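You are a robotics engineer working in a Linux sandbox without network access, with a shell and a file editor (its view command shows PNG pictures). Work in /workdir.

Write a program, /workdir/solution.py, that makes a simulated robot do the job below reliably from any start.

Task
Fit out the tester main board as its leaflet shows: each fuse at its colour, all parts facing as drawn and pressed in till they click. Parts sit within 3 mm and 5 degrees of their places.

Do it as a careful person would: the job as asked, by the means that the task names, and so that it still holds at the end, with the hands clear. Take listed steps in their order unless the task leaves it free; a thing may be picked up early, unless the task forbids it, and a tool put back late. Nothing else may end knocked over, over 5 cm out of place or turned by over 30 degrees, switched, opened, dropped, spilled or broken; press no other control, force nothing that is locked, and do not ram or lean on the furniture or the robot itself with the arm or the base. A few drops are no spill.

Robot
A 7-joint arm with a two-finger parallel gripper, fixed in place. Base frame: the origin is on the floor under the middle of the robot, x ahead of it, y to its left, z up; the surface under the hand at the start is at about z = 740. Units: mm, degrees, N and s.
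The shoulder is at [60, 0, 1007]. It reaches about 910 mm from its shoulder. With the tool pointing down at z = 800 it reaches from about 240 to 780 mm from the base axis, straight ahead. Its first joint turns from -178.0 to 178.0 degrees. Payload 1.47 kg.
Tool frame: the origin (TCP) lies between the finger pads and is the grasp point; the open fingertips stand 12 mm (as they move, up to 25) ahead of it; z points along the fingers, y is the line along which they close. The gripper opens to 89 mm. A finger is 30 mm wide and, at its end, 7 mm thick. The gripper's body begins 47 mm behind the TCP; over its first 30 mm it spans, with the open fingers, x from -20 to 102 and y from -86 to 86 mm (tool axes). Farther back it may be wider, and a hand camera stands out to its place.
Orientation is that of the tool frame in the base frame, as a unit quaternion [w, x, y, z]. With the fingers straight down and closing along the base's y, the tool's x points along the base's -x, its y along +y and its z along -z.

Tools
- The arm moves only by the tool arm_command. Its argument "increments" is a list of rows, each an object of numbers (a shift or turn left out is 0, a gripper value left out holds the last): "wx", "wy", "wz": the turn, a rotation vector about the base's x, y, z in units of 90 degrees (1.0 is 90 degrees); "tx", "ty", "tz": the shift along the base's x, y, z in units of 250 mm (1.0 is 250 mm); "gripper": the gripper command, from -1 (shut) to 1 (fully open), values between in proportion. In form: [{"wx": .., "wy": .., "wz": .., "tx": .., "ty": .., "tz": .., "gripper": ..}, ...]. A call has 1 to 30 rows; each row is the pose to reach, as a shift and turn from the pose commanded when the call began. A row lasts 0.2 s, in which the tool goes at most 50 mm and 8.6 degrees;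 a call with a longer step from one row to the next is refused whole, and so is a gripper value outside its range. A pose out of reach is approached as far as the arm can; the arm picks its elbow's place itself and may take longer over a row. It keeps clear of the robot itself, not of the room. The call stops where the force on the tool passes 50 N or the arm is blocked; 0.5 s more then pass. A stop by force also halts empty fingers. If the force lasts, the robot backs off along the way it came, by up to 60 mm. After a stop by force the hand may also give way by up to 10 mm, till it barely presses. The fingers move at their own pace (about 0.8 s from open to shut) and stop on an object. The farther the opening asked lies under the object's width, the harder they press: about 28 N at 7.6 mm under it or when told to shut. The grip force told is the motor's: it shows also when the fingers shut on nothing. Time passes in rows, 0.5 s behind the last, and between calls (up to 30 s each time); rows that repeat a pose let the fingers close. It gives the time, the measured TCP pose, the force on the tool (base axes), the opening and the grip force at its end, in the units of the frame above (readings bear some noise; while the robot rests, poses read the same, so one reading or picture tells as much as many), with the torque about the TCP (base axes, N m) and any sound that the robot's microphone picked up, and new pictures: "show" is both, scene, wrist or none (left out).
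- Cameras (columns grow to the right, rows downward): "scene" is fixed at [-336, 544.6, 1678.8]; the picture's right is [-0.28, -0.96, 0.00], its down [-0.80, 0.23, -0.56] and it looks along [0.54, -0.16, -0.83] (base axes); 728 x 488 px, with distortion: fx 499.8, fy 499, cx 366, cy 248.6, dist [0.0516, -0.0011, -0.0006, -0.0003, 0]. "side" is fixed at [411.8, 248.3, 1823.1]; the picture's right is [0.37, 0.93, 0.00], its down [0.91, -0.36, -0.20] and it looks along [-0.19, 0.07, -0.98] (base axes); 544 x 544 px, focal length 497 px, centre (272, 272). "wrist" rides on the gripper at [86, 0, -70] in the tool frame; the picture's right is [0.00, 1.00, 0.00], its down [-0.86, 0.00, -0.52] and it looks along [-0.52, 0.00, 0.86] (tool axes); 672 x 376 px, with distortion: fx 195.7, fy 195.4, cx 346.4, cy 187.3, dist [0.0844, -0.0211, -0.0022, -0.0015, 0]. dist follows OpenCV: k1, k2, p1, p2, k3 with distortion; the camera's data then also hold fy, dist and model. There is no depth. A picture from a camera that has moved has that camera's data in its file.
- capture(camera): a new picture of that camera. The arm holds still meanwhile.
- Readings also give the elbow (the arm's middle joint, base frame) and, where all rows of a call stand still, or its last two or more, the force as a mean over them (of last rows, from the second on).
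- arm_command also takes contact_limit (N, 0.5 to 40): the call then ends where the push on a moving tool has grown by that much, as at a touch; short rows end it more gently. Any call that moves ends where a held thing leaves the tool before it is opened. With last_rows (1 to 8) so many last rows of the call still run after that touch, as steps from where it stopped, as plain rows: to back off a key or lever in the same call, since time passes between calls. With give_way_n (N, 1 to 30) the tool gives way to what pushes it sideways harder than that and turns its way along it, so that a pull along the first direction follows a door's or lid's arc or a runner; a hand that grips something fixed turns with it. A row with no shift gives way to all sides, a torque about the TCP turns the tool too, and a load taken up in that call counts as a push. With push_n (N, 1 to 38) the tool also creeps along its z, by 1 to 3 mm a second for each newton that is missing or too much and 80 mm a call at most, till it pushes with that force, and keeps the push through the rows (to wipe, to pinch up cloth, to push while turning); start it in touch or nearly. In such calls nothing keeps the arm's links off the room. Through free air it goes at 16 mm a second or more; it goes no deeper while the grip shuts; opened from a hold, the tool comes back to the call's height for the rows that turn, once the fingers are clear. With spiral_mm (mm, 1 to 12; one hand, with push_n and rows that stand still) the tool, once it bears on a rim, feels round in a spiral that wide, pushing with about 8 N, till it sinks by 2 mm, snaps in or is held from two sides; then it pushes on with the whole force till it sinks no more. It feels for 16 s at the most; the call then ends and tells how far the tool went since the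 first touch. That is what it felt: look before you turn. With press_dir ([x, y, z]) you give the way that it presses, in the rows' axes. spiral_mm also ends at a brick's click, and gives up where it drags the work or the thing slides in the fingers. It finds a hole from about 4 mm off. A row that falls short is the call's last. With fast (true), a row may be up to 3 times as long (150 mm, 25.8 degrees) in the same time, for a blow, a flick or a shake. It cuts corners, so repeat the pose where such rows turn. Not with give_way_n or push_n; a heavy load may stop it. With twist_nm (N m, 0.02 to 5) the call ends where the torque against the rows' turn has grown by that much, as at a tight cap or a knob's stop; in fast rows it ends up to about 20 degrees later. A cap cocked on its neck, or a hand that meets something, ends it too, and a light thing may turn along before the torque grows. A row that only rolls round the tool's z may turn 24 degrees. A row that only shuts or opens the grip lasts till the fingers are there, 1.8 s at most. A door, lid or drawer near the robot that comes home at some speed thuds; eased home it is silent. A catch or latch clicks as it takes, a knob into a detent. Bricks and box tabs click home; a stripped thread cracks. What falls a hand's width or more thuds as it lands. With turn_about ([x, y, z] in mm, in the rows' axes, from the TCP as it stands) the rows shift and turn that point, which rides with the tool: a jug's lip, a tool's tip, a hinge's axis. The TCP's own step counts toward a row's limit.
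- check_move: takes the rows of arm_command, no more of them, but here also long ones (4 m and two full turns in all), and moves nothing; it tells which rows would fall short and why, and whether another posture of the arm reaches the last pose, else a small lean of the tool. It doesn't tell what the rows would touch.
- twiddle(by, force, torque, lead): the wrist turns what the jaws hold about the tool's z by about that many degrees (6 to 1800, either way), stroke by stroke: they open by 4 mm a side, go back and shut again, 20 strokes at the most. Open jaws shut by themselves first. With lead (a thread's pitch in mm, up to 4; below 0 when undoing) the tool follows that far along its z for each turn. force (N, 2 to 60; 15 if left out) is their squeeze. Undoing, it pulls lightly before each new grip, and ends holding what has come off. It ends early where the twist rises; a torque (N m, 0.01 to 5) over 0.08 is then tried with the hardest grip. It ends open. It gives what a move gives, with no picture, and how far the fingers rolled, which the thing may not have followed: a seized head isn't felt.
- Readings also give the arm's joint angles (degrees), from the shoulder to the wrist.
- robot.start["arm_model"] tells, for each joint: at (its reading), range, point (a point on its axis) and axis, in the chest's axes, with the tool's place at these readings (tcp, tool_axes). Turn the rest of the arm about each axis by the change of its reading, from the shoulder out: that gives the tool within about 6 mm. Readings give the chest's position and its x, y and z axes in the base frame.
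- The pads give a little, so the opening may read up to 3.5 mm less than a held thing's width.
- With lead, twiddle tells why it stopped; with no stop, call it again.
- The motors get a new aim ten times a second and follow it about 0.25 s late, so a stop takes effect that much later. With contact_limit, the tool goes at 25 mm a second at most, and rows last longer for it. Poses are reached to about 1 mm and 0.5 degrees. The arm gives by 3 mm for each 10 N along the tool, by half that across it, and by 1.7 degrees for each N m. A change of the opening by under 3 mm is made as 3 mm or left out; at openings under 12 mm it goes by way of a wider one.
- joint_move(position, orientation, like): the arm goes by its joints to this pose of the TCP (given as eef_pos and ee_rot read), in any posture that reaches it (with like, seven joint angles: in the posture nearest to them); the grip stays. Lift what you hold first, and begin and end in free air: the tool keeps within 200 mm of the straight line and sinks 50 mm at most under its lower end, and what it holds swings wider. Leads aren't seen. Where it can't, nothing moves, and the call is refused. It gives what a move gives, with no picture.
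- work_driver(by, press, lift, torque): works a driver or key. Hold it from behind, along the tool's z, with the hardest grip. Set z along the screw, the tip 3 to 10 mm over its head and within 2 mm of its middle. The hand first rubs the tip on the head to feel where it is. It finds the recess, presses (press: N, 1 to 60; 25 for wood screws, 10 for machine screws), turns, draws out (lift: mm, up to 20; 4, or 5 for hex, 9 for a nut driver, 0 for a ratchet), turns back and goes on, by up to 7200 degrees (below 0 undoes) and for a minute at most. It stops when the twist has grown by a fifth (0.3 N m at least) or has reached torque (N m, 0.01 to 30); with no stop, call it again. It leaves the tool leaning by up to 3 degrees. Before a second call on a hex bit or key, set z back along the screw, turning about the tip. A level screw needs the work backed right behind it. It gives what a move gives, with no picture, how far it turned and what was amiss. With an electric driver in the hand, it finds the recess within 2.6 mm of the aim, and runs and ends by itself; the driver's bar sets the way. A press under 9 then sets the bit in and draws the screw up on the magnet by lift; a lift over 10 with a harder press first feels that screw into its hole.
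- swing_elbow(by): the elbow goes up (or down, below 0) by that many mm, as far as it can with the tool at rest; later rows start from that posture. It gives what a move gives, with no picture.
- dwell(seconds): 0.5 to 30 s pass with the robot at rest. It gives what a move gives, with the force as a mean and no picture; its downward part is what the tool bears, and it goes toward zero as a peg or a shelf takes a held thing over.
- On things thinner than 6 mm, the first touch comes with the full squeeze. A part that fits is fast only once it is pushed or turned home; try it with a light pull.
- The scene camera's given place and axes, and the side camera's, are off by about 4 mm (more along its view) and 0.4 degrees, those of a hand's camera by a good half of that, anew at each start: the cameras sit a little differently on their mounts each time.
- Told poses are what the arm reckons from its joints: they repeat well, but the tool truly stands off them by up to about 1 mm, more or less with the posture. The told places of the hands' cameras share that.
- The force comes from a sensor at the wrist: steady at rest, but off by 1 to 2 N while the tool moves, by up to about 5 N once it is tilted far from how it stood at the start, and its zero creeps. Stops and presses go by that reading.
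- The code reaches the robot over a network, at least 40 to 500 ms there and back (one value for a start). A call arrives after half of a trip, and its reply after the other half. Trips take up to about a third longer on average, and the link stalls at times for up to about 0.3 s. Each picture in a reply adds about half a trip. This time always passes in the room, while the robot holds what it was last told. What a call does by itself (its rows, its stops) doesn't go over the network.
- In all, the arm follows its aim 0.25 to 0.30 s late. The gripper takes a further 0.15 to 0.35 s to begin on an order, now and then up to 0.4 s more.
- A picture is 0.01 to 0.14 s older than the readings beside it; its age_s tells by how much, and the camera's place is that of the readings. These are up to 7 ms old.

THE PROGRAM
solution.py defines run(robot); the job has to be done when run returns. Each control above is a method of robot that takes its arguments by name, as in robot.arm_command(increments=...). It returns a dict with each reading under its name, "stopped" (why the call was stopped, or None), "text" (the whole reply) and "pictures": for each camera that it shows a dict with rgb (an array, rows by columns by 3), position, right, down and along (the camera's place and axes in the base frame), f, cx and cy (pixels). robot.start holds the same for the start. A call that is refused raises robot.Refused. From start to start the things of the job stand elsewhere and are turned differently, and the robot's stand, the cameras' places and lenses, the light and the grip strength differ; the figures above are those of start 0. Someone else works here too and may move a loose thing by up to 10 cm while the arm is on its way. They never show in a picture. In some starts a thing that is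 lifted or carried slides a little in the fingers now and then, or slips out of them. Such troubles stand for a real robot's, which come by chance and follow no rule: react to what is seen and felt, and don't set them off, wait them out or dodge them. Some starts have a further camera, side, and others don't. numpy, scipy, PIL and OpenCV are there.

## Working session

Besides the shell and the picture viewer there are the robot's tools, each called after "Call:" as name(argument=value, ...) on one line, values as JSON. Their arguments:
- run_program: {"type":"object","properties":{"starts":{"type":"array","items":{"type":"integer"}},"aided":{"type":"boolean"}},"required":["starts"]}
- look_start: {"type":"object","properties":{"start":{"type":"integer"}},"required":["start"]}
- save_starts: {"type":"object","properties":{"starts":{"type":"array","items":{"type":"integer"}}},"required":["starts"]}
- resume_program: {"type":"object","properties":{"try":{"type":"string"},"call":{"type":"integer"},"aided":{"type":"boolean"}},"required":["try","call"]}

Start 0 reads:
time: 0.0
eef_pos: [427.3, 320.4, 1049.4]
ee_rot: [0.0, 0.0, 1.0, 0.0]
contact_force: [0.0, 0.0, 0.0]
torque: [0.0, 0.0, 0.0]
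grip_width: 88.8
grasp_force: 0.0
joint angles: [39.0, 1.5, 2.0, 101.7, 0.0, 76.8, -138.9]
elbow: [104.9, 38.9, 1299.1]
chest position: [0.1, 0.1, 1007.0]
chest axes: [[1.0, 0.0, 0.0], [0.0, 1.0, 0.0], [0.0, 0.0, 1.0]]
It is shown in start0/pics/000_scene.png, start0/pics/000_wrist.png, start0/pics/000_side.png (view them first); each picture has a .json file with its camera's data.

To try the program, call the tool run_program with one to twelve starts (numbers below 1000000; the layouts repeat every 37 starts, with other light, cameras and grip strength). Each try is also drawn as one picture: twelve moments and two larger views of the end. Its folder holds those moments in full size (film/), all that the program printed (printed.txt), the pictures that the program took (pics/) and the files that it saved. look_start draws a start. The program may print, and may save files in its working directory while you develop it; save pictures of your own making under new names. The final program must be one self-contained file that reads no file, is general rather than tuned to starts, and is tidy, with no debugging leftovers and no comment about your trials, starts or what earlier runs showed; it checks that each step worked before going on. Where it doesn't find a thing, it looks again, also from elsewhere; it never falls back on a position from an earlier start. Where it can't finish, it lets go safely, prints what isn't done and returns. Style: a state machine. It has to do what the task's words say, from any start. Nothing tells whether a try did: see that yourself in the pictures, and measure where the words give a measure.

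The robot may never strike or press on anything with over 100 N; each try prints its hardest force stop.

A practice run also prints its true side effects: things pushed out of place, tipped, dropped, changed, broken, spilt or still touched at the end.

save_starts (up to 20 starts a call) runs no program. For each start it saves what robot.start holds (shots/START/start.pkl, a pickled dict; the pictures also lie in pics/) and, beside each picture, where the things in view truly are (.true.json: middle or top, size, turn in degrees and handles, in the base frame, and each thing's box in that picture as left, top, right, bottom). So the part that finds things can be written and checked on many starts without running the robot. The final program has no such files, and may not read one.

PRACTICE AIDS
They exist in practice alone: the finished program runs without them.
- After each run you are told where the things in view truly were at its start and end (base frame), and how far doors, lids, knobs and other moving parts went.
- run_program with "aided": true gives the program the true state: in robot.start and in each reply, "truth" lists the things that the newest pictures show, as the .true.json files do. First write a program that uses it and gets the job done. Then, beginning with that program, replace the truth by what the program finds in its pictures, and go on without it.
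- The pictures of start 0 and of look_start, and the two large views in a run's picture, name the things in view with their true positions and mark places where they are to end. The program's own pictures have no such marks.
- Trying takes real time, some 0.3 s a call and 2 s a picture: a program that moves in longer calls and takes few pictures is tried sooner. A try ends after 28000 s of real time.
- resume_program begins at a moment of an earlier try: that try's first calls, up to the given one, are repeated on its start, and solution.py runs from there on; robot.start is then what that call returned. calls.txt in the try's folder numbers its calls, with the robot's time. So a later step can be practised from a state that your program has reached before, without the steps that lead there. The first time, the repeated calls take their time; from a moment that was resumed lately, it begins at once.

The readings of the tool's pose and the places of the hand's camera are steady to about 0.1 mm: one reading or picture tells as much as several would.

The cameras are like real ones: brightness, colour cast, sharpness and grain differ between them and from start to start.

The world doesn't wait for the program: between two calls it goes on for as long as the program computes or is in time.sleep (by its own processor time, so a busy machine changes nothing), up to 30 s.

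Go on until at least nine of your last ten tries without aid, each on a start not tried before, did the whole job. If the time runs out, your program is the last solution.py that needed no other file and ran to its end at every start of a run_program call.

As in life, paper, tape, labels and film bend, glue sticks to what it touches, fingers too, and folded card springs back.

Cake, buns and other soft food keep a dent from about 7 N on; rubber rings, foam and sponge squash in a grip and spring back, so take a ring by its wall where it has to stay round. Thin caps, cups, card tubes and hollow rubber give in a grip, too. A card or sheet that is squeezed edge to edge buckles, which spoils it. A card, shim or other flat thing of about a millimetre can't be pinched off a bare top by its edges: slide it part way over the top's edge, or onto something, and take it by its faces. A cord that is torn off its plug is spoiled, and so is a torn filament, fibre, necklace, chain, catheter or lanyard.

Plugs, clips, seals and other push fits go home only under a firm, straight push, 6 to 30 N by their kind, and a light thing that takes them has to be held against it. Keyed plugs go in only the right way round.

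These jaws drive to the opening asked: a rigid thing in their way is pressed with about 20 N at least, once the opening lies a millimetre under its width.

```bash
cd /workdir; ls -laR . | head -50; cat start0/pics/*.json; nproc; free -g; python3 -c "import cv2, scipy, numpy; print(cv2.__version__, scipy.__version__, numpy.__version__)"
```

```text
.:
total 16
drwxr-xr-x  4 agent agent 4096 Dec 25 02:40 .
drwxr-xr-x 22 root  root  4096 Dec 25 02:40 ..
drwxr-xr-x  2 agent agent 4096 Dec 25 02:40 pics
drwxr-xr-x  3 agent agent 4096 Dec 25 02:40 start0

./pics:
total 8
drwxr-xr-x 2 agent agent 4096 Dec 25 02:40 .
drwxr-xr-x 4 agent agent 4096 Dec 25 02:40 ..

./start0:
total 12
drwxr-xr-x 3 agent agent 4096 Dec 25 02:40 .
drwxr-xr-x 4 agent agent 4096 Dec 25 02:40 ..
drwxr-xr-x 2 agent agent 4096 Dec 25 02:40 pics

./start0/pics:
total 1448
drwxr-xr-x 2 agent agent   4096 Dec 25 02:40 .
drwxr-xr-x 3 agent agent   4096 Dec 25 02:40 ..
-rw-r--r-- 1 agent agent    276 Jan  1  1970 000_scene.json
-rw-r--r-- 1 agent agent 541477 Jan  1  1970 000_scene.png
-rw-r--r-- 1 agent agent    194 Jan  1  1970 000_side.json
-rw-r--r-- 1 agent agent 493326 Jan  1  1970 000_side.png
-rw-r--r-- 1 agent agent    272 Jan  1  1970 000_wrist.json
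-rw-r--r-- 1 agent agent 418246 Jan  1  1970 000_wrist.png
{"position": [-336.0, 544.6, 1678.8], "right": [-0.2778, -0.9606, 0.0], "down": [-0.7964, 0.2303, -0.5592], "along": [0.5372, -0.1554, -0.829], "f": 499.8, "cx": 366.0, "cy": 248.6, "fy": 499.0, "dist": [0.0516, -0.0011, -0.0006, -0.0003, 0], "model": "radial", "age_s": 0.05}{"position": [411.8, 248.3, 1823.1], "right": [0.3664, 0.9305, 0.0], "down": [0.9118, -0.359, -0.1995], "along": [-0.1856, 0.0731, -0.9799], "f": 497.1, "cx": 272.0, "cy": 272.0, "age_s": 0.021}{"position": [342.2, 319.7, 1120.0], "right": [-0.0007, 1.0, 0.0009], "down": [0.8568, 0.0001, 0.5158], "along": [0.5158, 0.0012, -0.8568], "f": 195.7, "cx": 346.4, "cy": 187.3, "fy": 195.4, "dist": [0.0844, -0.0211, -0.0022, -0.0015, 0], "model": "radial", "age_s": 0.04}2
               total        used        free      shared  buff/cache   available
Mem:               3           0           3           0           0           3
Swap:              0           0           0
4.12.0 1.16.1 2.3.5
```

View /workdir/start0/pics/000_scene.png

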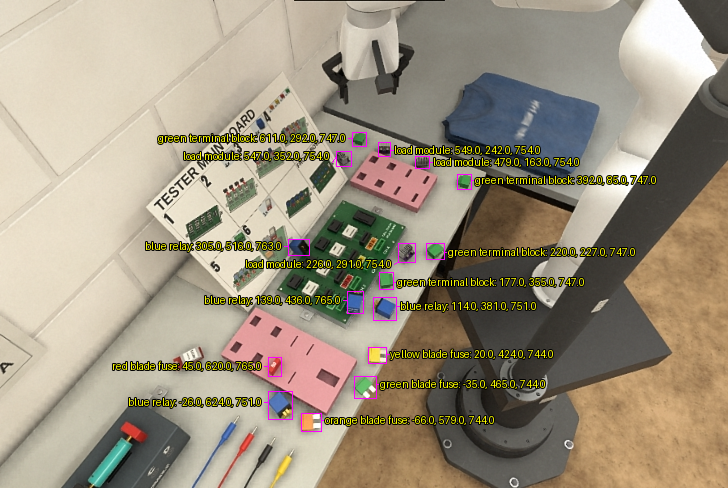

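View /workdir/start0/pics/000_wrist.png

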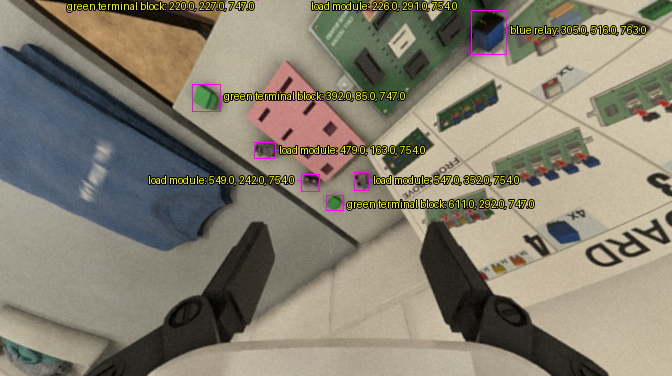

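View /workdir/start0/pics/000_side.png

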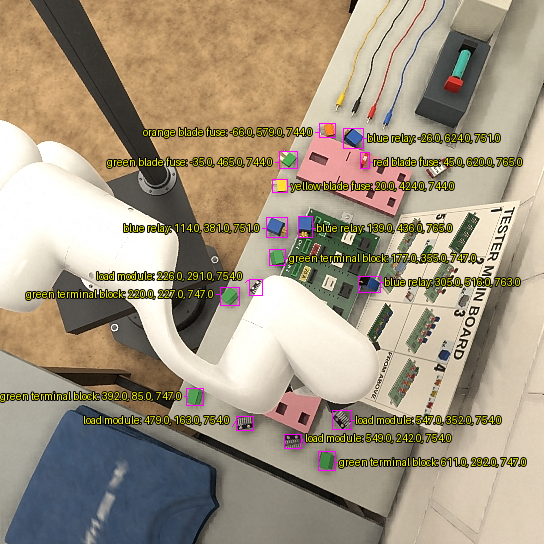

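Call:
save_starts(starts=[0,1,2,3,4,5,6,7,8,9,10,11,12,13,14,15,16,17,18,19])

```text
shots/0: start.pkl, pics/000_scene.true.json, pics/000_wrist.true.json, pics/000_side.true.json
shots/1: start.pkl, pics/000_scene.true.json, pics/000_wrist.true.json, pics/000_side.true.json
shots/2: start.pkl, pics/000_scene.true.json, pics/000_wrist.true.json, pics/000_side.true.json
shots/3: start.pkl, pics/000_scene.true.json, pics/000_wrist.true.json, pics/000_side.true.json
shots/4: start.pkl, pics/000_scene.true.json, pics/000_wrist.true.json, pics/000_side.true.json
shots/5: start.pkl, pics/000_scene.true.json, pics/000_wrist.true.json, pics/000_side.true.json
shots/6: start.pkl, pics/000_scene.true.json, pics/000_wrist.true.json, pics/000_side.true.json
shots/7: start.pkl, pics/000_scene.true.json, pics/000_wrist.true.json, pics/000_side.true.json
shots/8: start.pkl, pics/000_scene.true.json, pics/000_wrist.true.json, pics/000_side.true.json
shots/9: start.pkl, pics/000_scene.true.json, pics/000_wrist.true.json, pics/000_side.true.json
shots/10: start.pkl, pics/000_scene.true.json, pics/000_wrist.true.json, pics/000_side.true.json
shots/11: start.pkl, pics/000_scene.true.json, pics/000_wrist.true.json, pics/000_side.true.json
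shots/12: start.pkl, pics/000_scene.true.json, pics/000_wrist.true.json, pics/000_side.true.json
shots/13: start.pkl, pics/000_scene.true.json, pics/000_wrist.true.json, pics/000_side.true.json
shots/14: start.pkl, pics/000_scene.true.json, pics/000_wrist.true.json, pics/000_side.true.json
shots/15: start.pkl, pics/000_scene.true.json, pics/000_wrist.true.json, pics/000_side.true.json
shots/16: start.pkl, pics/000_scene.true.json, pics/000_wrist.true.json, pics/000_side.true.json
shots/17: start.pkl, pics/000_scene.true.json, pics/000_wrist.true.json, pics/000_side.true.json
shots/18: start.pkl, pics/000_scene.true.json, pics/000_wrist.true.json, pics/000_side.true.json
shots/19: start.pkl, pics/000_scene.true.json, pics/000_wrist.true.json, pics/000_side.true.json
```

Call:
look_start(start=1)

```text
time: 0.0
eef_pos: [496.5, 12.2, 1000.6]
ee_rot: [0.0, 0.0, 1.0, 0.0]
contact_force: [0.0, 0.0, 0.0]
torque: [0.0, 0.0, 0.0]
grip_width: 88.8
grasp_force: 0.1
joint angles: [89.0, -36.5, -71.0, 117.3, -35.0, 78.7, -150.0]
elbow: [107.2, -160.9, 1253.0]
chest position: [-0.1, -0.1, 1007.0]
chest axes: [[1.0, 0.0, 0.0], [0.0, 1.0, 0.0], [0.0, 0.0, 1.0]]
pictures: runs/002_start1/pics/000_scene.png, runs/002_start1/pics/000_wrist.png, runs/002_start1/pics/000_side.png
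```

```bash
cd /workdir; ls shots/0 shots/0/pics; cat shots/0/pics/000_scene.true.json; echo; python3 -c "
import pickle
s=pickle.load(open('shots/0/start.pkl','rb'))
for k,v in s.items():
    if k=='pictures':
        for c,p in v.items(): print(c,{a:(b if a!='rgb' else b.shape) for a,b in p.items()})
    else: print(k,v)
"
```

```text
shots/0:
pics
start.pkl

shots/0/pics:
000_scene.json
000_scene.png
000_scene.true.json
000_side.json
000_side.png
000_side.true.json
000_wrist.json
000_wrist.png
000_wrist.true.json
{"time_s": 0.0, "things": [{"name": "load module", "centre": [226.0, 291.0, 754.0], "size": [32.0, 24.0, 28.0], "yaw": 120.0, "tilt": 0, "foot_top_z": [740.0, 768.0], "box": [398, 243, 415, 262]}, {"name": "load module", "centre": [549.0, 242.0, 754.0], "size": [32.0, 24.0, 28.0], "yaw": 73.0, "tilt": 0, "foot_top_z": [740.0, 768.0], "box": [378, 142, 390, 156]}, {"name": "load module", "centre": [547.0, 352.0, 754.0], "size": [32.0, 24.0, 28.0], "yaw": -160.0, "tilt": 0, "foot_top_z": [740.0, 768.0], "box": [336, 151, 351, 166]}, {"name": "load module", "centre": [479.0, 163.0, 754.0], "size": [32.0, 24.0, 28.0], "yaw": -102.0, "tilt": 0, "foot_top_z": [740.0, 768.0], "box": [415, 156, 429, 168]}, {"name": "blue relay", "centre": [114.0, 381.0, 751.0], "size": [28.0, 22.0, 42.0], "yaw": -46.0, "tilt": 90, "foot_top_z": [740.0, 762.0], "box": [373, 297, 396, 320]}, {"name": "blue relay", "centre": [-26.0, 624.0, 751.0], "size": [28.0, 22.0, 42.0], "yaw": 116.0, "tilt": 90, "foot_top_z": [740.0, 762.0], "box": [268, 391, 292, 419]}, {"name": "blue relay", "centre": [305.0, 516.0, 763.0], "size": [28.0, 22.0, 42.0], "yaw": 45.0, "tilt": 120, "foot_top_z": [741.0, 786.0], "box": [288, 239, 309, 255]}, {"name": "blue relay", "centre": [139.0, 436.0, 765.0], "size":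 [28.0, 22.0, 42.0], "yaw": -117.0, "tilt": 90, "foot_top_z": [754.0, 776.0], "box": [347, 291, 363, 313]}, {"name": "green blade fuse", "centre": [-35.0, 465.0, 744.0], "size": [29.0, 9.0, 34.0], "yaw": 119.0, "tilt": 87, "foot_top_z": [738.0, 749.0], "box": [354, 376, 376, 398]}, {"name": "red blade fuse", "centre": [45.0, 620.0, 765.0], "size": [29.0, 9.0, 34.0], "yaw": -45.0, "tilt": 0, "foot_top_z": [747.0, 782.0], "box": [268, 357, 281, 376]}, {"name": "yellow blade fuse", "centre": [20.0, 424.0, 744.0], "size": [29.0, 9.0, 34.0], "yaw": 160.0, "tilt": 87, "foot_top_z": [738.0, 749.0], "box": [368, 347, 386, 363]}, {"name": "orange blade fuse", "centre": [-66.0, 579.0, 744.0], "size": [29.0, 9.0, 34.0], "yaw": 170.0, "tilt": 87, "foot_top_z": [738.0, 749.0], "box": [301, 413, 321, 431]}, {"name": "green terminal block", "centre": [611.0, 292.0, 747.0], "size": [31.0, 15.0, 28.0], "yaw": -37.0, "tilt": 90, "foot_top_z": [740.0, 755.0], "box": [352, 132, 366, 146]}, {"name": "green terminal block", "centre": [220.0, 227.0, 747.0], "size": [31.0, 15.0, 28.0], "yaw": -65.0, "tilt": 90, "foot_top_z": [740.0, 755.0], "box": [426, 243, 444, 259]}, {"name": "green terminal block", "centre": [177.0, 355.0, 747.0], "size": [31.0, 15.0, 28.0], "yaw": 172.0, "tilt": 90, "foot_top_z": [740.0, 755.0], "box": [379, 272, 393, 289]}, {"name": "green terminal block", "centre": [392.0, 85.0, 747.0], "size": [31.0, 15.0, 28.0], "yaw": -37.0, "tilt": 90, "foot_top_z": [740.0, 755.0], "box": [457, 174, 471, 189]}]}
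stopped None
text time: 0.0
eef_pos: [427.3, 320.4, 1049.4]
ee_rot: [0.0, 0.0, 1.0, 0.0]
contact_force: [0.0, 0.0, 0.0]
torque: [0.0, 0.0, 0.0]
grip_width: 88.8
grasp_force: 0.0
joint angles: [39.0, 1.5, 2.0, 101.7, 0.0, 76.8, -138.9]
elbow: [104.9, 38.9, 1299.1]
chest position: [0.1, 0.1, 1007.0]
chest axes: [[1.0, 0.0, 0.0], [0.0, 1.0, 0.0], [0.0, 0.0, 1.0]]
time 0.0
eef_pos [427.3, 320.4, 1049.4]
ee_rot [0.0, 0.0, 1.0, 0.0]
contact_force [0.0, 0.0, 0.0]
torque [0.0, 0.0, 0.0]
grip_width 88.8
grasp_force 0.0
joint angles [39.0, 1.5, 2.0, 101.7, 0.0, 76.8, -138.9]
elbow [104.9, 38.9, 1299.1]
chest position [0.1, 0.1, 1007.0]
chest axes [[1.0, 0.0, 0.0], [0.0, 1.0, 0.0], [0.0, 0.0, 1.0]]
scene {'position': array([-336. ,  544.6, 1678.8]), 'right': array([-0.2778, -0.9606,  0.    ]), 'down': array([-0.7964,  0.2303, -0.5592]), 'along': array([ 0.5372, -0.1554, -0.829 ]), 'f': 499.8, 'cx': 366.0, 'cy': 248.6, 'fy': 499.0, 'dist': array([ 0.0516, -0.0011, -0.0006, -0.0003,  0.    ]), 'model': 'radial', 'age_s': 0.05, 'rgb': (488, 728, 3)}
wrist {'position': array([ 342.2,  319.7, 1120. ]), 'right': array([-7.e-04,  1.e+00,  9.e-04]), 'down': array([8.568e-01, 1.000e-04, 5.158e-01]), 'along': array([ 0.5158,  0.0012, -0.8568]), 'f': 195.7, 'cx': 346.4, 'cy': 187.3, 'fy': 195.4, 'dist': array([ 0.0844, -0.0211, -0.0022, -0.0015,  0.    ]), 'model': 'radial', 'age_s': 0.04, 'rgb': (376, 672, 3)}
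side {'position': array([ 411.8,  248.3, 1823.1]), 'right': array([0.3664, 0.9305, 0.    ]), 'down': array([ 0.9118, -0.359 , -0.1995]), 'along': array([-0.1856,  0.0731, -0.9799]), 'f': 497.1, 'cx': 272.0, 'cy': 272.0, 'age_s': 0.021, 'rgb': (544, 544, 3)}
arm_model {'at': [39.05, 1.47, 2.03, 101.69, -0.04, 76.82, -138.92], 'range': [[-175.0, 175.0], [-116.0, 118.0], [-175.0, 175.0], [-3.0, 181.0], [-175.0, 175.0], [-95.0, 178.0], [-175.0, 175.0]], 'point': [[60.0, 0.0, 0.0], [60.0, 0.0, 0.0], [65.8, 4.7, 292.9], [105.4, 39.2, 291.6], [370.1, 269.9, 289.1], [370.1, 269.9, 289.1], [427.4, 319.9, 192.1]], 'axis': [[0.0, 0.0, 1.0], [-0.63, 0.7766, 0.0], [0.0199, 0.0161, 0.9997], [-0.6571, 0.7538, 0.0009], [0.7339, 0.64, -0.2276], [-0.6572, 0.7537, 0.0003], [0.0001, 0.0005, -1.0]], 'slides': [False, False, False, False, False, False, False], 'tcp': [427.4, 320.0, 42.3], 'tool_axes': [[-1.0, 0.0, -0.0001], [0.0, 1.0, 0.0005], [0.0001, 0.0005, -1.0]]}
```

View /workdir/runs/002_start1/pics/000_scene.png

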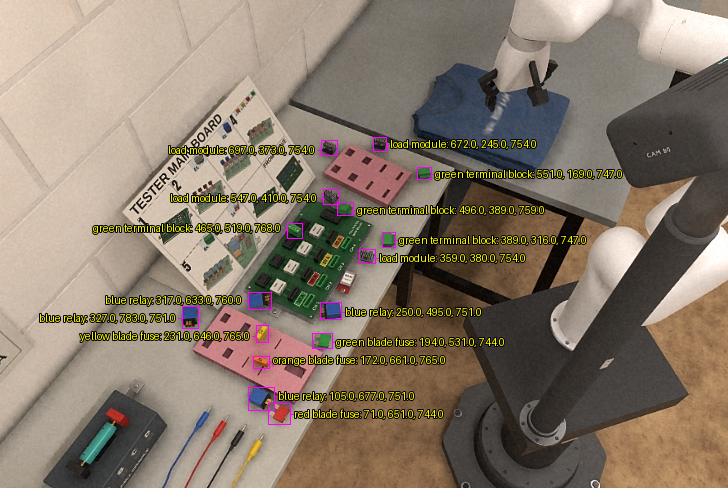

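View /workdir/runs/002_start1/pics/000_wrist.png

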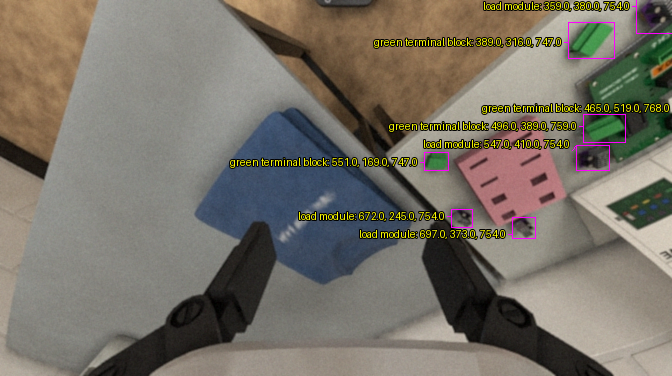

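```bash
cd /workdir; python3 -c "
import json
for s in range(20):
    t=json.load(open(f'shots/{s}/pics/000_scene.true.json'))
    print('start',s,len(t['things']))
    for a in t['things']:
        print('   ',a['name'],a['centre'],a['size'],a['yaw'],a['tilt'],a['foot_top_z'], {k:v for k,v in a.items() if k not in ('name','centre','size','yaw','tilt','foot_top_z','box')})
" | head -180
python3 -c "
from PIL import Image
for g in range(5):
    W=Image.new('RGB',(728*2,488*2))
    for i in range(4):
        W.paste(Image.open(f'shots/{g*4+i}/pics/000_scene.png'),((i%2)*728,(i//2)*488))
    W.save(f'/tmp/m{g}.png')
"
```

```text
start 0 16
    load module [226.0, 291.0, 754.0] [32.0, 24.0, 28.0] 120.0 0 [740.0, 768.0] {}
    load module [549.0, 242.0, 754.0] [32.0, 24.0, 28.0] 73.0 0 [740.0, 768.0] {}
    load module [547.0, 352.0, 754.0] [32.0, 24.0, 28.0] -160.0 0 [740.0, 768.0] {}
    load module [479.0, 163.0, 754.0] [32.0, 24.0, 28.0] -102.0 0 [740.0, 768.0] {}
    blue relay [114.0, 381.0, 751.0] [28.0, 22.0, 42.0] -46.0 90 [740.0, 762.0] {}
    blue relay [-26.0, 624.0, 751.0] [28.0, 22.0, 42.0] 116.0 90 [740.0, 762.0] {}
    blue relay [305.0, 516.0, 763.0] [28.0, 22.0, 42.0] 45.0 120 [741.0, 786.0] {}
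    blue relay [139.0, 436.0, 765.0] [28.0, 22.0, 42.0] -117.0 90 [754.0, 776.0] {}
    green blade fuse [-35.0, 465.0, 744.0] [29.0, 9.0, 34.0] 119.0 87 [738.0, 749.0] {}
    red blade fuse [45.0, 620.0, 765.0] [29.0, 9.0, 34.0] -45.0 0 [747.0, 782.0] {}
    yellow blade fuse [20.0, 424.0, 744.0] [29.0, 9.0, 34.0] 160.0 87 [738.0, 749.0] {}
    orange blade fuse [-66.0, 579.0, 744.0] [29.0, 9.0, 34.0] 170.0 87 [738.0, 749.0] {}
    green terminal block [611.0, 292.0, 747.0] [31.0, 15.0, 28.0] -37.0 90 [740.0, 755.0] {}
    green terminal block [220.0, 227.0, 747.0] [31.0, 15.0, 28.0] -65.0 90 [740.0, 755.0] {}
    green terminal block [177.0, 355.0, 747.0] [31.0, 15.0, 28.0] 172.0 90 [740.0, 755.0] {}
    green terminal block [392.0, 85.0, 747.0] [31.0, 15.0, 28.0] -37.0 90 [740.0, 755.0] {}
start 1 16
    load module [697.0, 373.0, 754.0] [32.0, 24.0, 28.0] 45.0 0 [740.0, 768.0] {}
    load module [547.0, 410.0, 754.0] [32.0, 24.0, 28.0] -148.0 0 [740.0, 768.0] {}
    load module [672.0, 245.0, 754.0] [32.0, 24.0, 28.0] 60.0 0 [740.0, 768.0] {}
    load module [359.0, 380.0, 754.0] [32.0, 24.0, 28.0] -124.0 0 [740.0, 768.0] {}
    blue relay [327.0, 783.0, 751.0] [28.0, 22.0, 42.0] 78.0 90 [740.0, 762.0] {}
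    blue relay [105.0, 677.0, 751.0] [28.0, 22.0, 42.0] 135.0 90 [740.0, 762.0] {}
    blue relay [250.0, 495.0, 751.0] [28.0, 22.0, 42.0] -10.0 90 [740.0, 762.0] {}
    blue relay [317.0, 633.0, 760.0] [28.0, 22.0, 42.0] 172.0 104 [740.0, 779.0] {}
    green blade fuse [194.0, 531.0, 744.0] [29.0, 9.0, 34.0] -30.0 87 [738.0, 749.0] {}
    red blade fuse [71.0, 651.0, 744.0] [29.0, 9.0, 34.0] -45.0 87 [738.0, 749.0] {}
    yellow blade fuse [231.0, 646.0, 765.0] [29.0, 9.0, 34.0] -45.0 0 [747.0, 782.0] {}
    orange blade fuse [172.0, 661.0, 765.0] [29.0, 9.0, 34.0] -128.0 0 [748.0, 782.0] {}
    green terminal block [551.0, 169.0, 747.0] [31.0, 15.0, 28.0] 85.0 90 [740.0, 755.0] {}
    green terminal block [465.0, 519.0, 768.0] [31.0, 15.0, 28.0] 38.0 0 [754.0, 782.0] {}
    green terminal block [389.0, 316.0, 747.0] [31.0, 15.0, 28.0] 162.0 90 [740.0, 755.0] {}
    green terminal block [496.0, 389.0, 759.0] [31.0, 15.0, 28.0] 142.0 88 [746.0, 773.0] {}
start 2 16
    load module [278.0, 296.0, 756.0] [32.0, 24.0, 28.0] 51.0 93 [739.0, 773.0] {}
    load module [474.0, 362.0, 768.0] [32.0, 24.0, 28.0] 29.0 0 [754.0, 782.0] {}
    load module [721.0, 257.0, 754.0] [32.0, 24.0, 28.0] -79.0 0 [740.0, 768.0] {}
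    load module [407.0, 284.0, 768.0] [32.0, 24.0, 28.0] -167.0 0 [754.0, 782.0] {}
    blue relay [238.0, 365.0, 754.0] [28.0, 22.0, 42.0] -47.0 90 [740.0, 768.0] {}
    blue relay [262.0, 539.0, 751.0] [28.0, 22.0, 42.0] 88.0 90 [740.0, 762.0] {}
    blue relay [205.0, 361.0, 751.0] [28.0, 22.0, 42.0] -35.0 90 [740.0, 762.0] {}
    blue relay [20.0, 554.0, 751.0] [28.0, 22.0, 42.0] -64.0 90 [740.0, 762.0] {}
    green blade fuse [128.0, 401.0, 744.0] [29.0, 9.0, 34.0] 64.0 87 [738.0, 749.0] {}
    red blade fuse [151.0, 585.0, 765.0] [29.0, 9.0, 34.0] -45.0 0 [747.0, 782.0] {}
    yellow blade fuse [229.0, 498.0, 744.0] [29.0, 9.0, 34.0] -65.0 90 [740.0, 749.0] {}
    orange blade fuse [140.0, 647.0, 744.0] [29.0, 9.0, 34.0] -78.0 87 [738.0, 749.0] {}
    green terminal block [269.0, 255.0, 747.0] [31.0, 15.0, 28.0] -23.0 90 [740.0, 755.0] {}
    green terminal block [637.0, 121.0, 747.0] [31.0, 15.0, 28.0] 54.0 90 [740.0, 755.0] {}
    green terminal block [361.0, 237.0, 747.0] [31.0, 15.0, 28.0] -103.0 90 [740.0, 755.0] {}
    green terminal block [442.0, 89.0, 747.0] [31.0, 15.0, 28.0] 66.0 90 [740.0, 755.0] {}
start 3 16
    load module [627.0, 173.0, 754.0] [32.0, 24.0, 28.0] 14.0 0 [740.0, 768.0] {}
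    load module [523.0, 194.0, 754.0] [32.0, 24.0, 28.0] -160.0 0 [740.0, 768.0] {}
    load module [525.0, 426.0, 768.0] [32.0, 24.0, 28.0] -74.0 0 [754.0, 782.0] {}
    load module [418.0, 281.0, 754.0] [32.0, 24.0, 28.0] 118.0 0 [740.0, 768.0] {}
    blue relay [241.0, 519.0, 751.0] [28.0, 22.0, 42.0] 127.0 90 [740.0, 762.0] {}
    blue relay [122.0, 653.0, 751.0] [28.0, 22.0, 42.0] -11.0 90 [740.0, 762.0] {}
    blue relay [526.0, 515.0, 757.0] [28.0, 22.0, 42.0] 47.0 90 [740.0, 773.0] {}
    blue relay [98.0, 564.0, 751.0] [28.0, 22.0, 42.0] -44.0 90 [740.0, 762.0] {}
    green blade fuse [277.0, 451.0, 744.0] [29.0, 9.0, 34.0] -37.0 87 [738.0, 749.0] {}
    red blade fuse [170.0, 495.0, 744.0] [29.0, 9.0, 34.0] -130.0 87 [738.0, 749.0] {}
    yellow blade fuse [321.0, 591.0, 748.0] [29.0, 9.0, 34.0] 66.0 88 [739.0, 756.0] {}
    orange blade fuse [177.0, 570.0, 758.0] [29.0, 9.0, 34.0] -137.0 48 [743.0, 773.0] {}
    green terminal block [709.0, 293.0, 747.0] [31.0, 15.0, 28.0] 134.0 90 [740.0, 755.0] {}
    green terminal block [504.0, 348.0, 761.0] [31.0, 15.0, 28.0] -45.0 90 [754.0, 769.0] {}
    green terminal block [477.0, 288.0, 749.0] [31.0, 15.0, 28.0] -162.0 74 [738.0, 760.0] {}
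    green terminal block [761.0, 306.0, 747.0] [31.0, 15.0, 28.0] -165.0 90 [740.0, 755.0] {}
start 4 16
    load module [606.0, 351.0, 754.0] [32.0, 24.0, 28.0] 141.0 0 [740.0, 768.0] {}
    load module [624.0, 298.0, 754.0] [32.0, 24.0, 28.0] -102.0 0 [740.0, 768.0] {}
    load module [369.0, 297.0, 754.0] [32.0, 24.0, 28.0] 70.0 180 [740.0, 768.0] {}
    load module [262.0, 313.0, 754.0] [32.0, 24.0, 28.0] 177.0 0 [740.0, 768.0] {}
    blue relay [83.0, 486.0, 751.0] [28.0, 22.0, 42.0] 178.0 90 [740.0, 762.0] {}
    blue relay [302.0, 503.0, 775.0] [28.0, 22.0, 42.0] -158.0 0 [754.0, 796.0] {}
    blue relay [193.0, 784.0, 751.0] [28.0, 22.0, 42.0] -152.0 90 [740.0, 762.0] {}
    blue relay [101.0, 767.0, 751.0] [28.0, 22.0, 42.0] -88.0 90 [740.0, 762.0] {}
    green blade fuse [99.0, 584.0, 765.0] [29.0, 9.0, 34.0] -45.0 0 [747.0, 782.0] {}
    red blade fuse [70.0, 744.0, 744.0] [29.0, 9.0, 34.0] -45.0 87 [738.0, 749.0] {}
    yellow blade fuse [228.0, 614.0, 744.0] [29.0, 9.0, 34.0] -122.0 90 [740.0, 749.0] {}
    orange blade fuse [54.0, 629.0, 765.0] [29.0, 9.0, 34.0] -45.0 0 [747.0, 782.0] {}
    green terminal block [231.0, 374.0, 749.0] [31.0, 15.0, 28.0] 104.0 77 [738.0, 759.0] {}
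    green terminal block [198.0, 337.0, 747.0] [31.0, 15.0, 28.0] -31.0 90 [740.0, 755.0] {}
    green terminal block [167.0, 411.0, 747.0] [31.0, 15.0, 28.0] -119.0 90 [740.0, 755.0] {}
    green terminal block [436.0, 347.0, 747.0] [31.0, 15.0, 28.0] 55.0 90 [740.0, 755.0] {}
start 5 16
    load module [572.0, 131.0, 754.0] [32.0, 24.0, 28.0] -112.0 0 [740.0, 768.0] {}
    load module [629.0, 239.0, 756.0] [32.0, 24.0, 28.0] 117.0 93 [739.0, 773.0] {}
    load module [468.0, 188.0, 754.0] [32.0, 24.0, 28.0] 134.0 0 [740.0, 768.0] {}
    load module [479.0, 329.0, 752.0] [32.0, 24.0, 28.0] 51.0 94 [739.0, 765.0] {}
    blue relay [274.0, 385.0, 751.0] [28.0, 22.0, 42.0] 161.0 90 [740.0, 762.0] {}
    blue relay [223.0, 578.0, 753.0] [28.0, 22.0, 42.0] 138.0 90 [740.0, 766.0] {}
    blue relay [204.0, 778.0, 751.0] [28.0, 22.0, 42.0] -48.0 90 [740.0, 762.0] {}
    blue relay [289.0, 427.0, 765.0] [28.0, 22.0, 42.0] -96.0 90 [754.0, 776.0] {}
    green blade fuse [170.0, 584.0, 765.0] [29.0, 9.0, 34.0] -45.0 0 [747.0, 782.0] {}
    red blade fuse [151.0, 656.0, 765.0] [29.0, 9.0, 34.0] -45.0 0 [747.0, 782.0] {}
    yellow blade fuse [313.0, 642.0, 744.0] [29.0, 9.0, 34.0] -56.0 87 [738.0, 749.0] {}
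    orange blade fuse [170.0, 799.0, 744.0] [29.0, 9.0, 34.0] -140.0 87 [738.0, 749.0] {}
    green terminal block [358.0, 234.0, 747.0] [31.0, 15.0, 28.0] -14.0 90 [740.0, 755.0] {}
    green terminal block [362.0, 350.0, 761.0] [31.0, 15.0, 28.0] -56.0 90 [754.0, 769.0] {}
    green terminal block [612.0, 383.0, 747.0] [31.0, 15.0, 28.0] 48.0 90 [740.0, 755.0] {}
    green terminal block [531.0, 163.0, 747.0] [31.0, 15.0, 28.0] 13.0 90 [740.0, 755.0] {}
start 6 16
    load module [541.0, 192.0, 769.0] [32.0, 24.0, 28.0] 105.0 1 [755.0, 783.0] {}
    load module [374.0, 24.0, 754.0] [32.0, 24.0, 28.0] -161.0 0 [740.0, 768.0] {}
    load module [467.0, -161.0, 754.0] [32.0, 24.0, 28.0] 1.0 0 [740.0, 768.0] {}
    load module [569.0, 11.0, 754.0] [32.0, 24.0, 28.0] -105.0 0 [740.0, 768.0] {}
    blue relay [570.0, 324.0, 761.0] [28.0, 22.0, 42.0] -158.0 123 [740.0, 781.0] {}
    blue relay [638.0, 522.0, 751.0] [28.0, 22.0, 42.0] 78.0 90 [740.0, 762.0] {}
    blue relay [399.0, 265.0, 751.0] [28.0, 22.0, 42.0] -151.0 90 [740.0, 762.0] {}
    blue relay [625.0, 191.0, 763.0] [28.0, 22.0, 42.0] 66.0 116 [741.0, 785.0] {}
    green blade fuse [428.0, 323.0, 744.0] [29.0, 9.0, 34.0] 51.0 87 [738.0, 749.0] {}
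    red blade fuse [472.0, 505.0, 744.0] [29.0, 9.0, 34.0] 154.0 87 [738.0, 749.0] {}
    yellow blade fuse [515.0, 343.0, 744.0] [29.0, 9.0, 34.0] -167.0 90 [740.0, 749.0] {}
    orange blade fuse [414.0, 503.0, 744.0] [29.0, 9.0, 34.0] -163.0 87 [738.0, 749.0] {}
    green terminal block [400.0, 90.0, 747.0] [31.0, 15.0, 28.0] -119.0 90 [740.0, 755.0] {}
    green terminal block [538.0, 88.0, 768.0] [31.0, 15.0, 28.0] -28.0 0 [754.0, 782.0] {}
    green terminal block [584.0, 251.0, 763.0] [31.0, 15.0, 28.0] -2.0 56 [749.0, 777.0] {}
    green terminal block [555.0, -188.0, 747.0] [31.0, 15.0, 28.0] -161.0 90 [740.0, 755.0] {}
start 7 16
    load module [556.0, 337.0, 752.0] [32.0, 24.0, 28.0] 135.0 94 [739.0, 765.0] {}
    load module [482.0, 98.0, 754.0] [32.0, 24.0, 28.0] 88.0 0 [740.0, 768.0] {}
    load module [721.0, 250.0, 754.0] [32.0, 24.0, 28.0] -129.0 0 [740.0, 768.0] {}
    load module [486.0, 213.0, 756.0] [32.0, 24.0, 28.0] -169.0 93 [739.0, 773.0] {}
    blue relay [306.0, 633.0, 751.0] [28.0, 22.0, 42.0] -138.0 90 [740.0, 762.0] {}
    blue relay [393.0, 212.0, 751.0] [28.0, 22.0, 42.0] -144.0 90 [740.0, 762.0] {}
    blue relay [52.0, 516.0, 751.0] [28.0, 22.0, 42.0] -41.0 90 [740.0, 762.0] {}
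    blue relay [179.0, 640.0, 751.0] [28.0, 22.0, 42.0] 126.0 90 [740.0, 762.0] {}
    green blade fuse [195.0, 367.0, 744.0] [29.0, 9.0, 34.0] 146.0 87 [738.0, 749.0] {}
    red blade fuse [169.0, 549.0, 765.0] [29.0, 9.0, 34.0] 51.0 0 [748.0, 782.0] {}
    yellow blade fuse [290.0, 475.0, 750.0] [29.0, 9.0, 34.0] 32.0 89 [744.0, 757.0] {}
    orange blade fuse [158.0, 612.0, 744.0] [29.0, 9.0, 34.0] 7.0 87 [738.0, 749.0] {}
    green terminal block [563.0, 272.0, 747.0] [31.0, 15.0, 28.0] -54.0 90 [740.0, 755.0] {}
    green terminal block [657.0, 283.0, 747.0] [31.0, 15.0, 28.0] 55.0 90 [740.0, 755.0] {}
    green terminal block [370.0, 251.0, 755.0] [31.0, 15.0, 28.0] 46.0 90 [740.0, 770.0] {}
    green terminal block [649.0, 68.0, 747.0] [31.0, 15.0, 28.0] -161.0 90 [740.0, 755.0] {}
start 8 16
    load module [605.0, 274.0, 754.0] [32.0, 24.0, 28.0] 71.0 0 [740.0, 768.0] {}
    load module [341.0, 170.0, 754.0] [32.0, 24.0, 28.0] -109.0 0 [740.0, 768.0] {}
    load module [277.0, 160.0, 752.0] [32.0, 24.0, 28.0] 177.0 93 [739.0, 765.0] {}
    load module [538.0, 100.0, 754.0] [32.0, 24.0, 28.0] -121.0 0 [740.0, 768.0] {}
    blue relay [55.0, 676.0, 751.0] [28.0, 22.0, 42.0] -114.0 90 [740.0, 762.0] {}
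    blue relay [8.0, 620.0, 751.0] [28.0, 22.0, 42.0] 113.0 90 [740.0, 762.0] {}
    blue relay [154.0, 732.0, 751.0] [28.0, 22.0, 42.0] 86.0 90 [740.0, 762.0] {}
    blue relay [-22.0, 475.0, 751.0] [28.0, 22.0, 42.0] -86.0 90 [740.0, 762.0] {}
    green blade fuse [2.0, 445.0, 744.0] [29.0, 9.0, 34.0] 52.0 87 [738.0, 749.0] {}
    red blade fuse [80.0, 585.0, 765.0] [29.0, 9.0, 34.0] -45.0 0 [747.0, 782.0] {}
    yellow blade fuse [166.0, 362.0, 744.0] [29.0, 9.0, 34.0] -40.0 87 [738.0, 749.0] {}
    orange blade fuse [-44.0, 524.0, 744.0] [29.0, 9.0, 34.0] -145.0 87 [738.0, 749.0] {}
    green terminal block [584.0, 159.0, 747.0] [31.0, 15.0, 28.0] -112.0 90 [740.0, 755.0] {}
    green terminal block [374.0, 348.0, 763.0] [31.0, 15.0, 28.0] 45.0 56 [749.0, 777.0] {}
    green terminal block [427.0, 294.0, 750.0] [31.0, 15.0, 28.0] -159.0 91 [740.0, 760.0] {}
    green terminal block [567.0, 316.0, 747.0] [31.0, 15.0, 28.0] -41.0 90 [740.0, 755.0] {}
start 9 16
    load module [513.0, -61.0, 754.0] [32.0, 24.0, 28.0] 178.0 180 [740.0, 768.0] {}
    load module [295.0, 18.0, 754.0] [32.0, 24.0, 28.0] -121.0 0 [740.0, 768.0] {}
    load module [388.0, -49.0, 752.0] [32.0, 24.0, 28.0] 161.0 93 [739.0, 765.0] {}
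    load module [327.0, -219.0, 754.0] [32.0, 24.0, 28.0] -125.0 0 [740.0, 768.0] {}
    blue relay [304.0, 275.0, 751.0] [28.0, 22.0, 42.0] 148.0 90 [740.0, 762.0] {}
    blue relay [323.0, 134.0, 754.0] [28.0, 22.0, 42.0] -61.0 90 [740.0, 768.0] {}
    blue relay [301.0, 174.0, 751.0] [28.0, 22.0, 42.0] 62.0 90 [740.0, 762.0] {}
    blue relay [337.0, 478.0, 754.0] [28.0, 22.0, 42.0] 11.0 90 [740.0, 768.0] {}
    green blade fuse [383.0, 343.0, 765.0] [29.0, 9.0, 34.0] -90.0 0 [747.0, 782.0] {}
    red blade fuse [405.0, 492.0, 744.0] [29.0, 9.0, 34.0] -38.0 87 [738.0, 749.0] {}
    yellow blade fuse [369.0, 298.0, 744.0] [29.0, 9.0, 34.0] 85.0 87 [738.0, 749.0] {}
    orange blade fuse [469.0, 397.0, 765.0] [29.0, 9.0, 34.0] -1.0 0 [748.0, 782.0] {}
    green terminal block [548.0, -184.0, 747.0] [31.0, 15.0, 28.0] 96.0 90 [740.0, 755.0] {}
    green terminal block [444.0, -225.0, 747.0] [31.0, 15.0, 28.0] 78.0 90 [740.0, 755.0] {}
    green terminal block [288.0, -88.0, 747.0] [31.0, 15.0, 28.0] 90.0 90 [740.0, 755.0] {}
    green terminal block [272.0, -144.0, 747.0] [31.0, 15.0, 28.0] 0.0 90 [740.0, 755.0] {}
start 10 16
    load module [495.0, 404.0, 760.0] [32.0, 24.0, 28.0] 3.0 116 [736.0, 783.0] {}
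    load module [428.0, 151.0, 754.0] [32.0, 24.0, 28.0] -141.0 0 [740.0, 768.0] {}
    load module [142.0, 386.0, 753.0] [32.0, 24.0, 28.0] 18.0 144 [735.0, 771.0] {}
    load module [596.0, 251.0, 754.0] [32.0, 24.0, 28.0] -51.0 0 [740.0, 768.0] {}
    blue relay [199.0, 746.0, 751.0] [28.0, 22.0, 42.0] 5.0 90 [740.0, 762.0] {}
    blue relay [53.0, 736.0, 751.0] [28.0, 22.0, 42.0] 155.0 90 [740.0, 762.0] {}
    blue relay [146.0, 551.0, 751.0] [28.0, 22.0, 42.0] -109.0 90 [740.0, 762.0] {}
    blue relay [300.0, 593.0, 758.0] [28.0, 22.0, 42.0] 45.0 90 [740.0, 775.0] {}
    green blade fuse [68.0, 455.0, 744.0] [29.0, 9.0, 34.0] -145.0 87 [738.0, 749.0] {}Traceback (most recent call last):
  File "<string>", line 7, in <module>
    print('   ',a['name'],a['centre'],a['size'],a['yaw'],a['tilt'],a['foot_top_z'], {k:v for k,v in a.items() if k not in ('name','centre','size','yaw','tilt','foot_top_z','box')})
    ~~~~~^^^^^^^^^^^^^^^^^^^^^^^^^^^^^^^^^^^^^^^^^^^^^^^^^^^^^^^^^^^^^^^^^^^^^^^^^^^^^^^^^^^^^^^^^^^^^^^^^^^^^^^^^^^^^^^^^^^^^^^^^^^^^^^^^^^^^^^^^^^^^^^^^^^^^^^^^^^^^^^^^^^^^^^^^^^
BrokenPipeError: [Errno 32] Broken pipe
```

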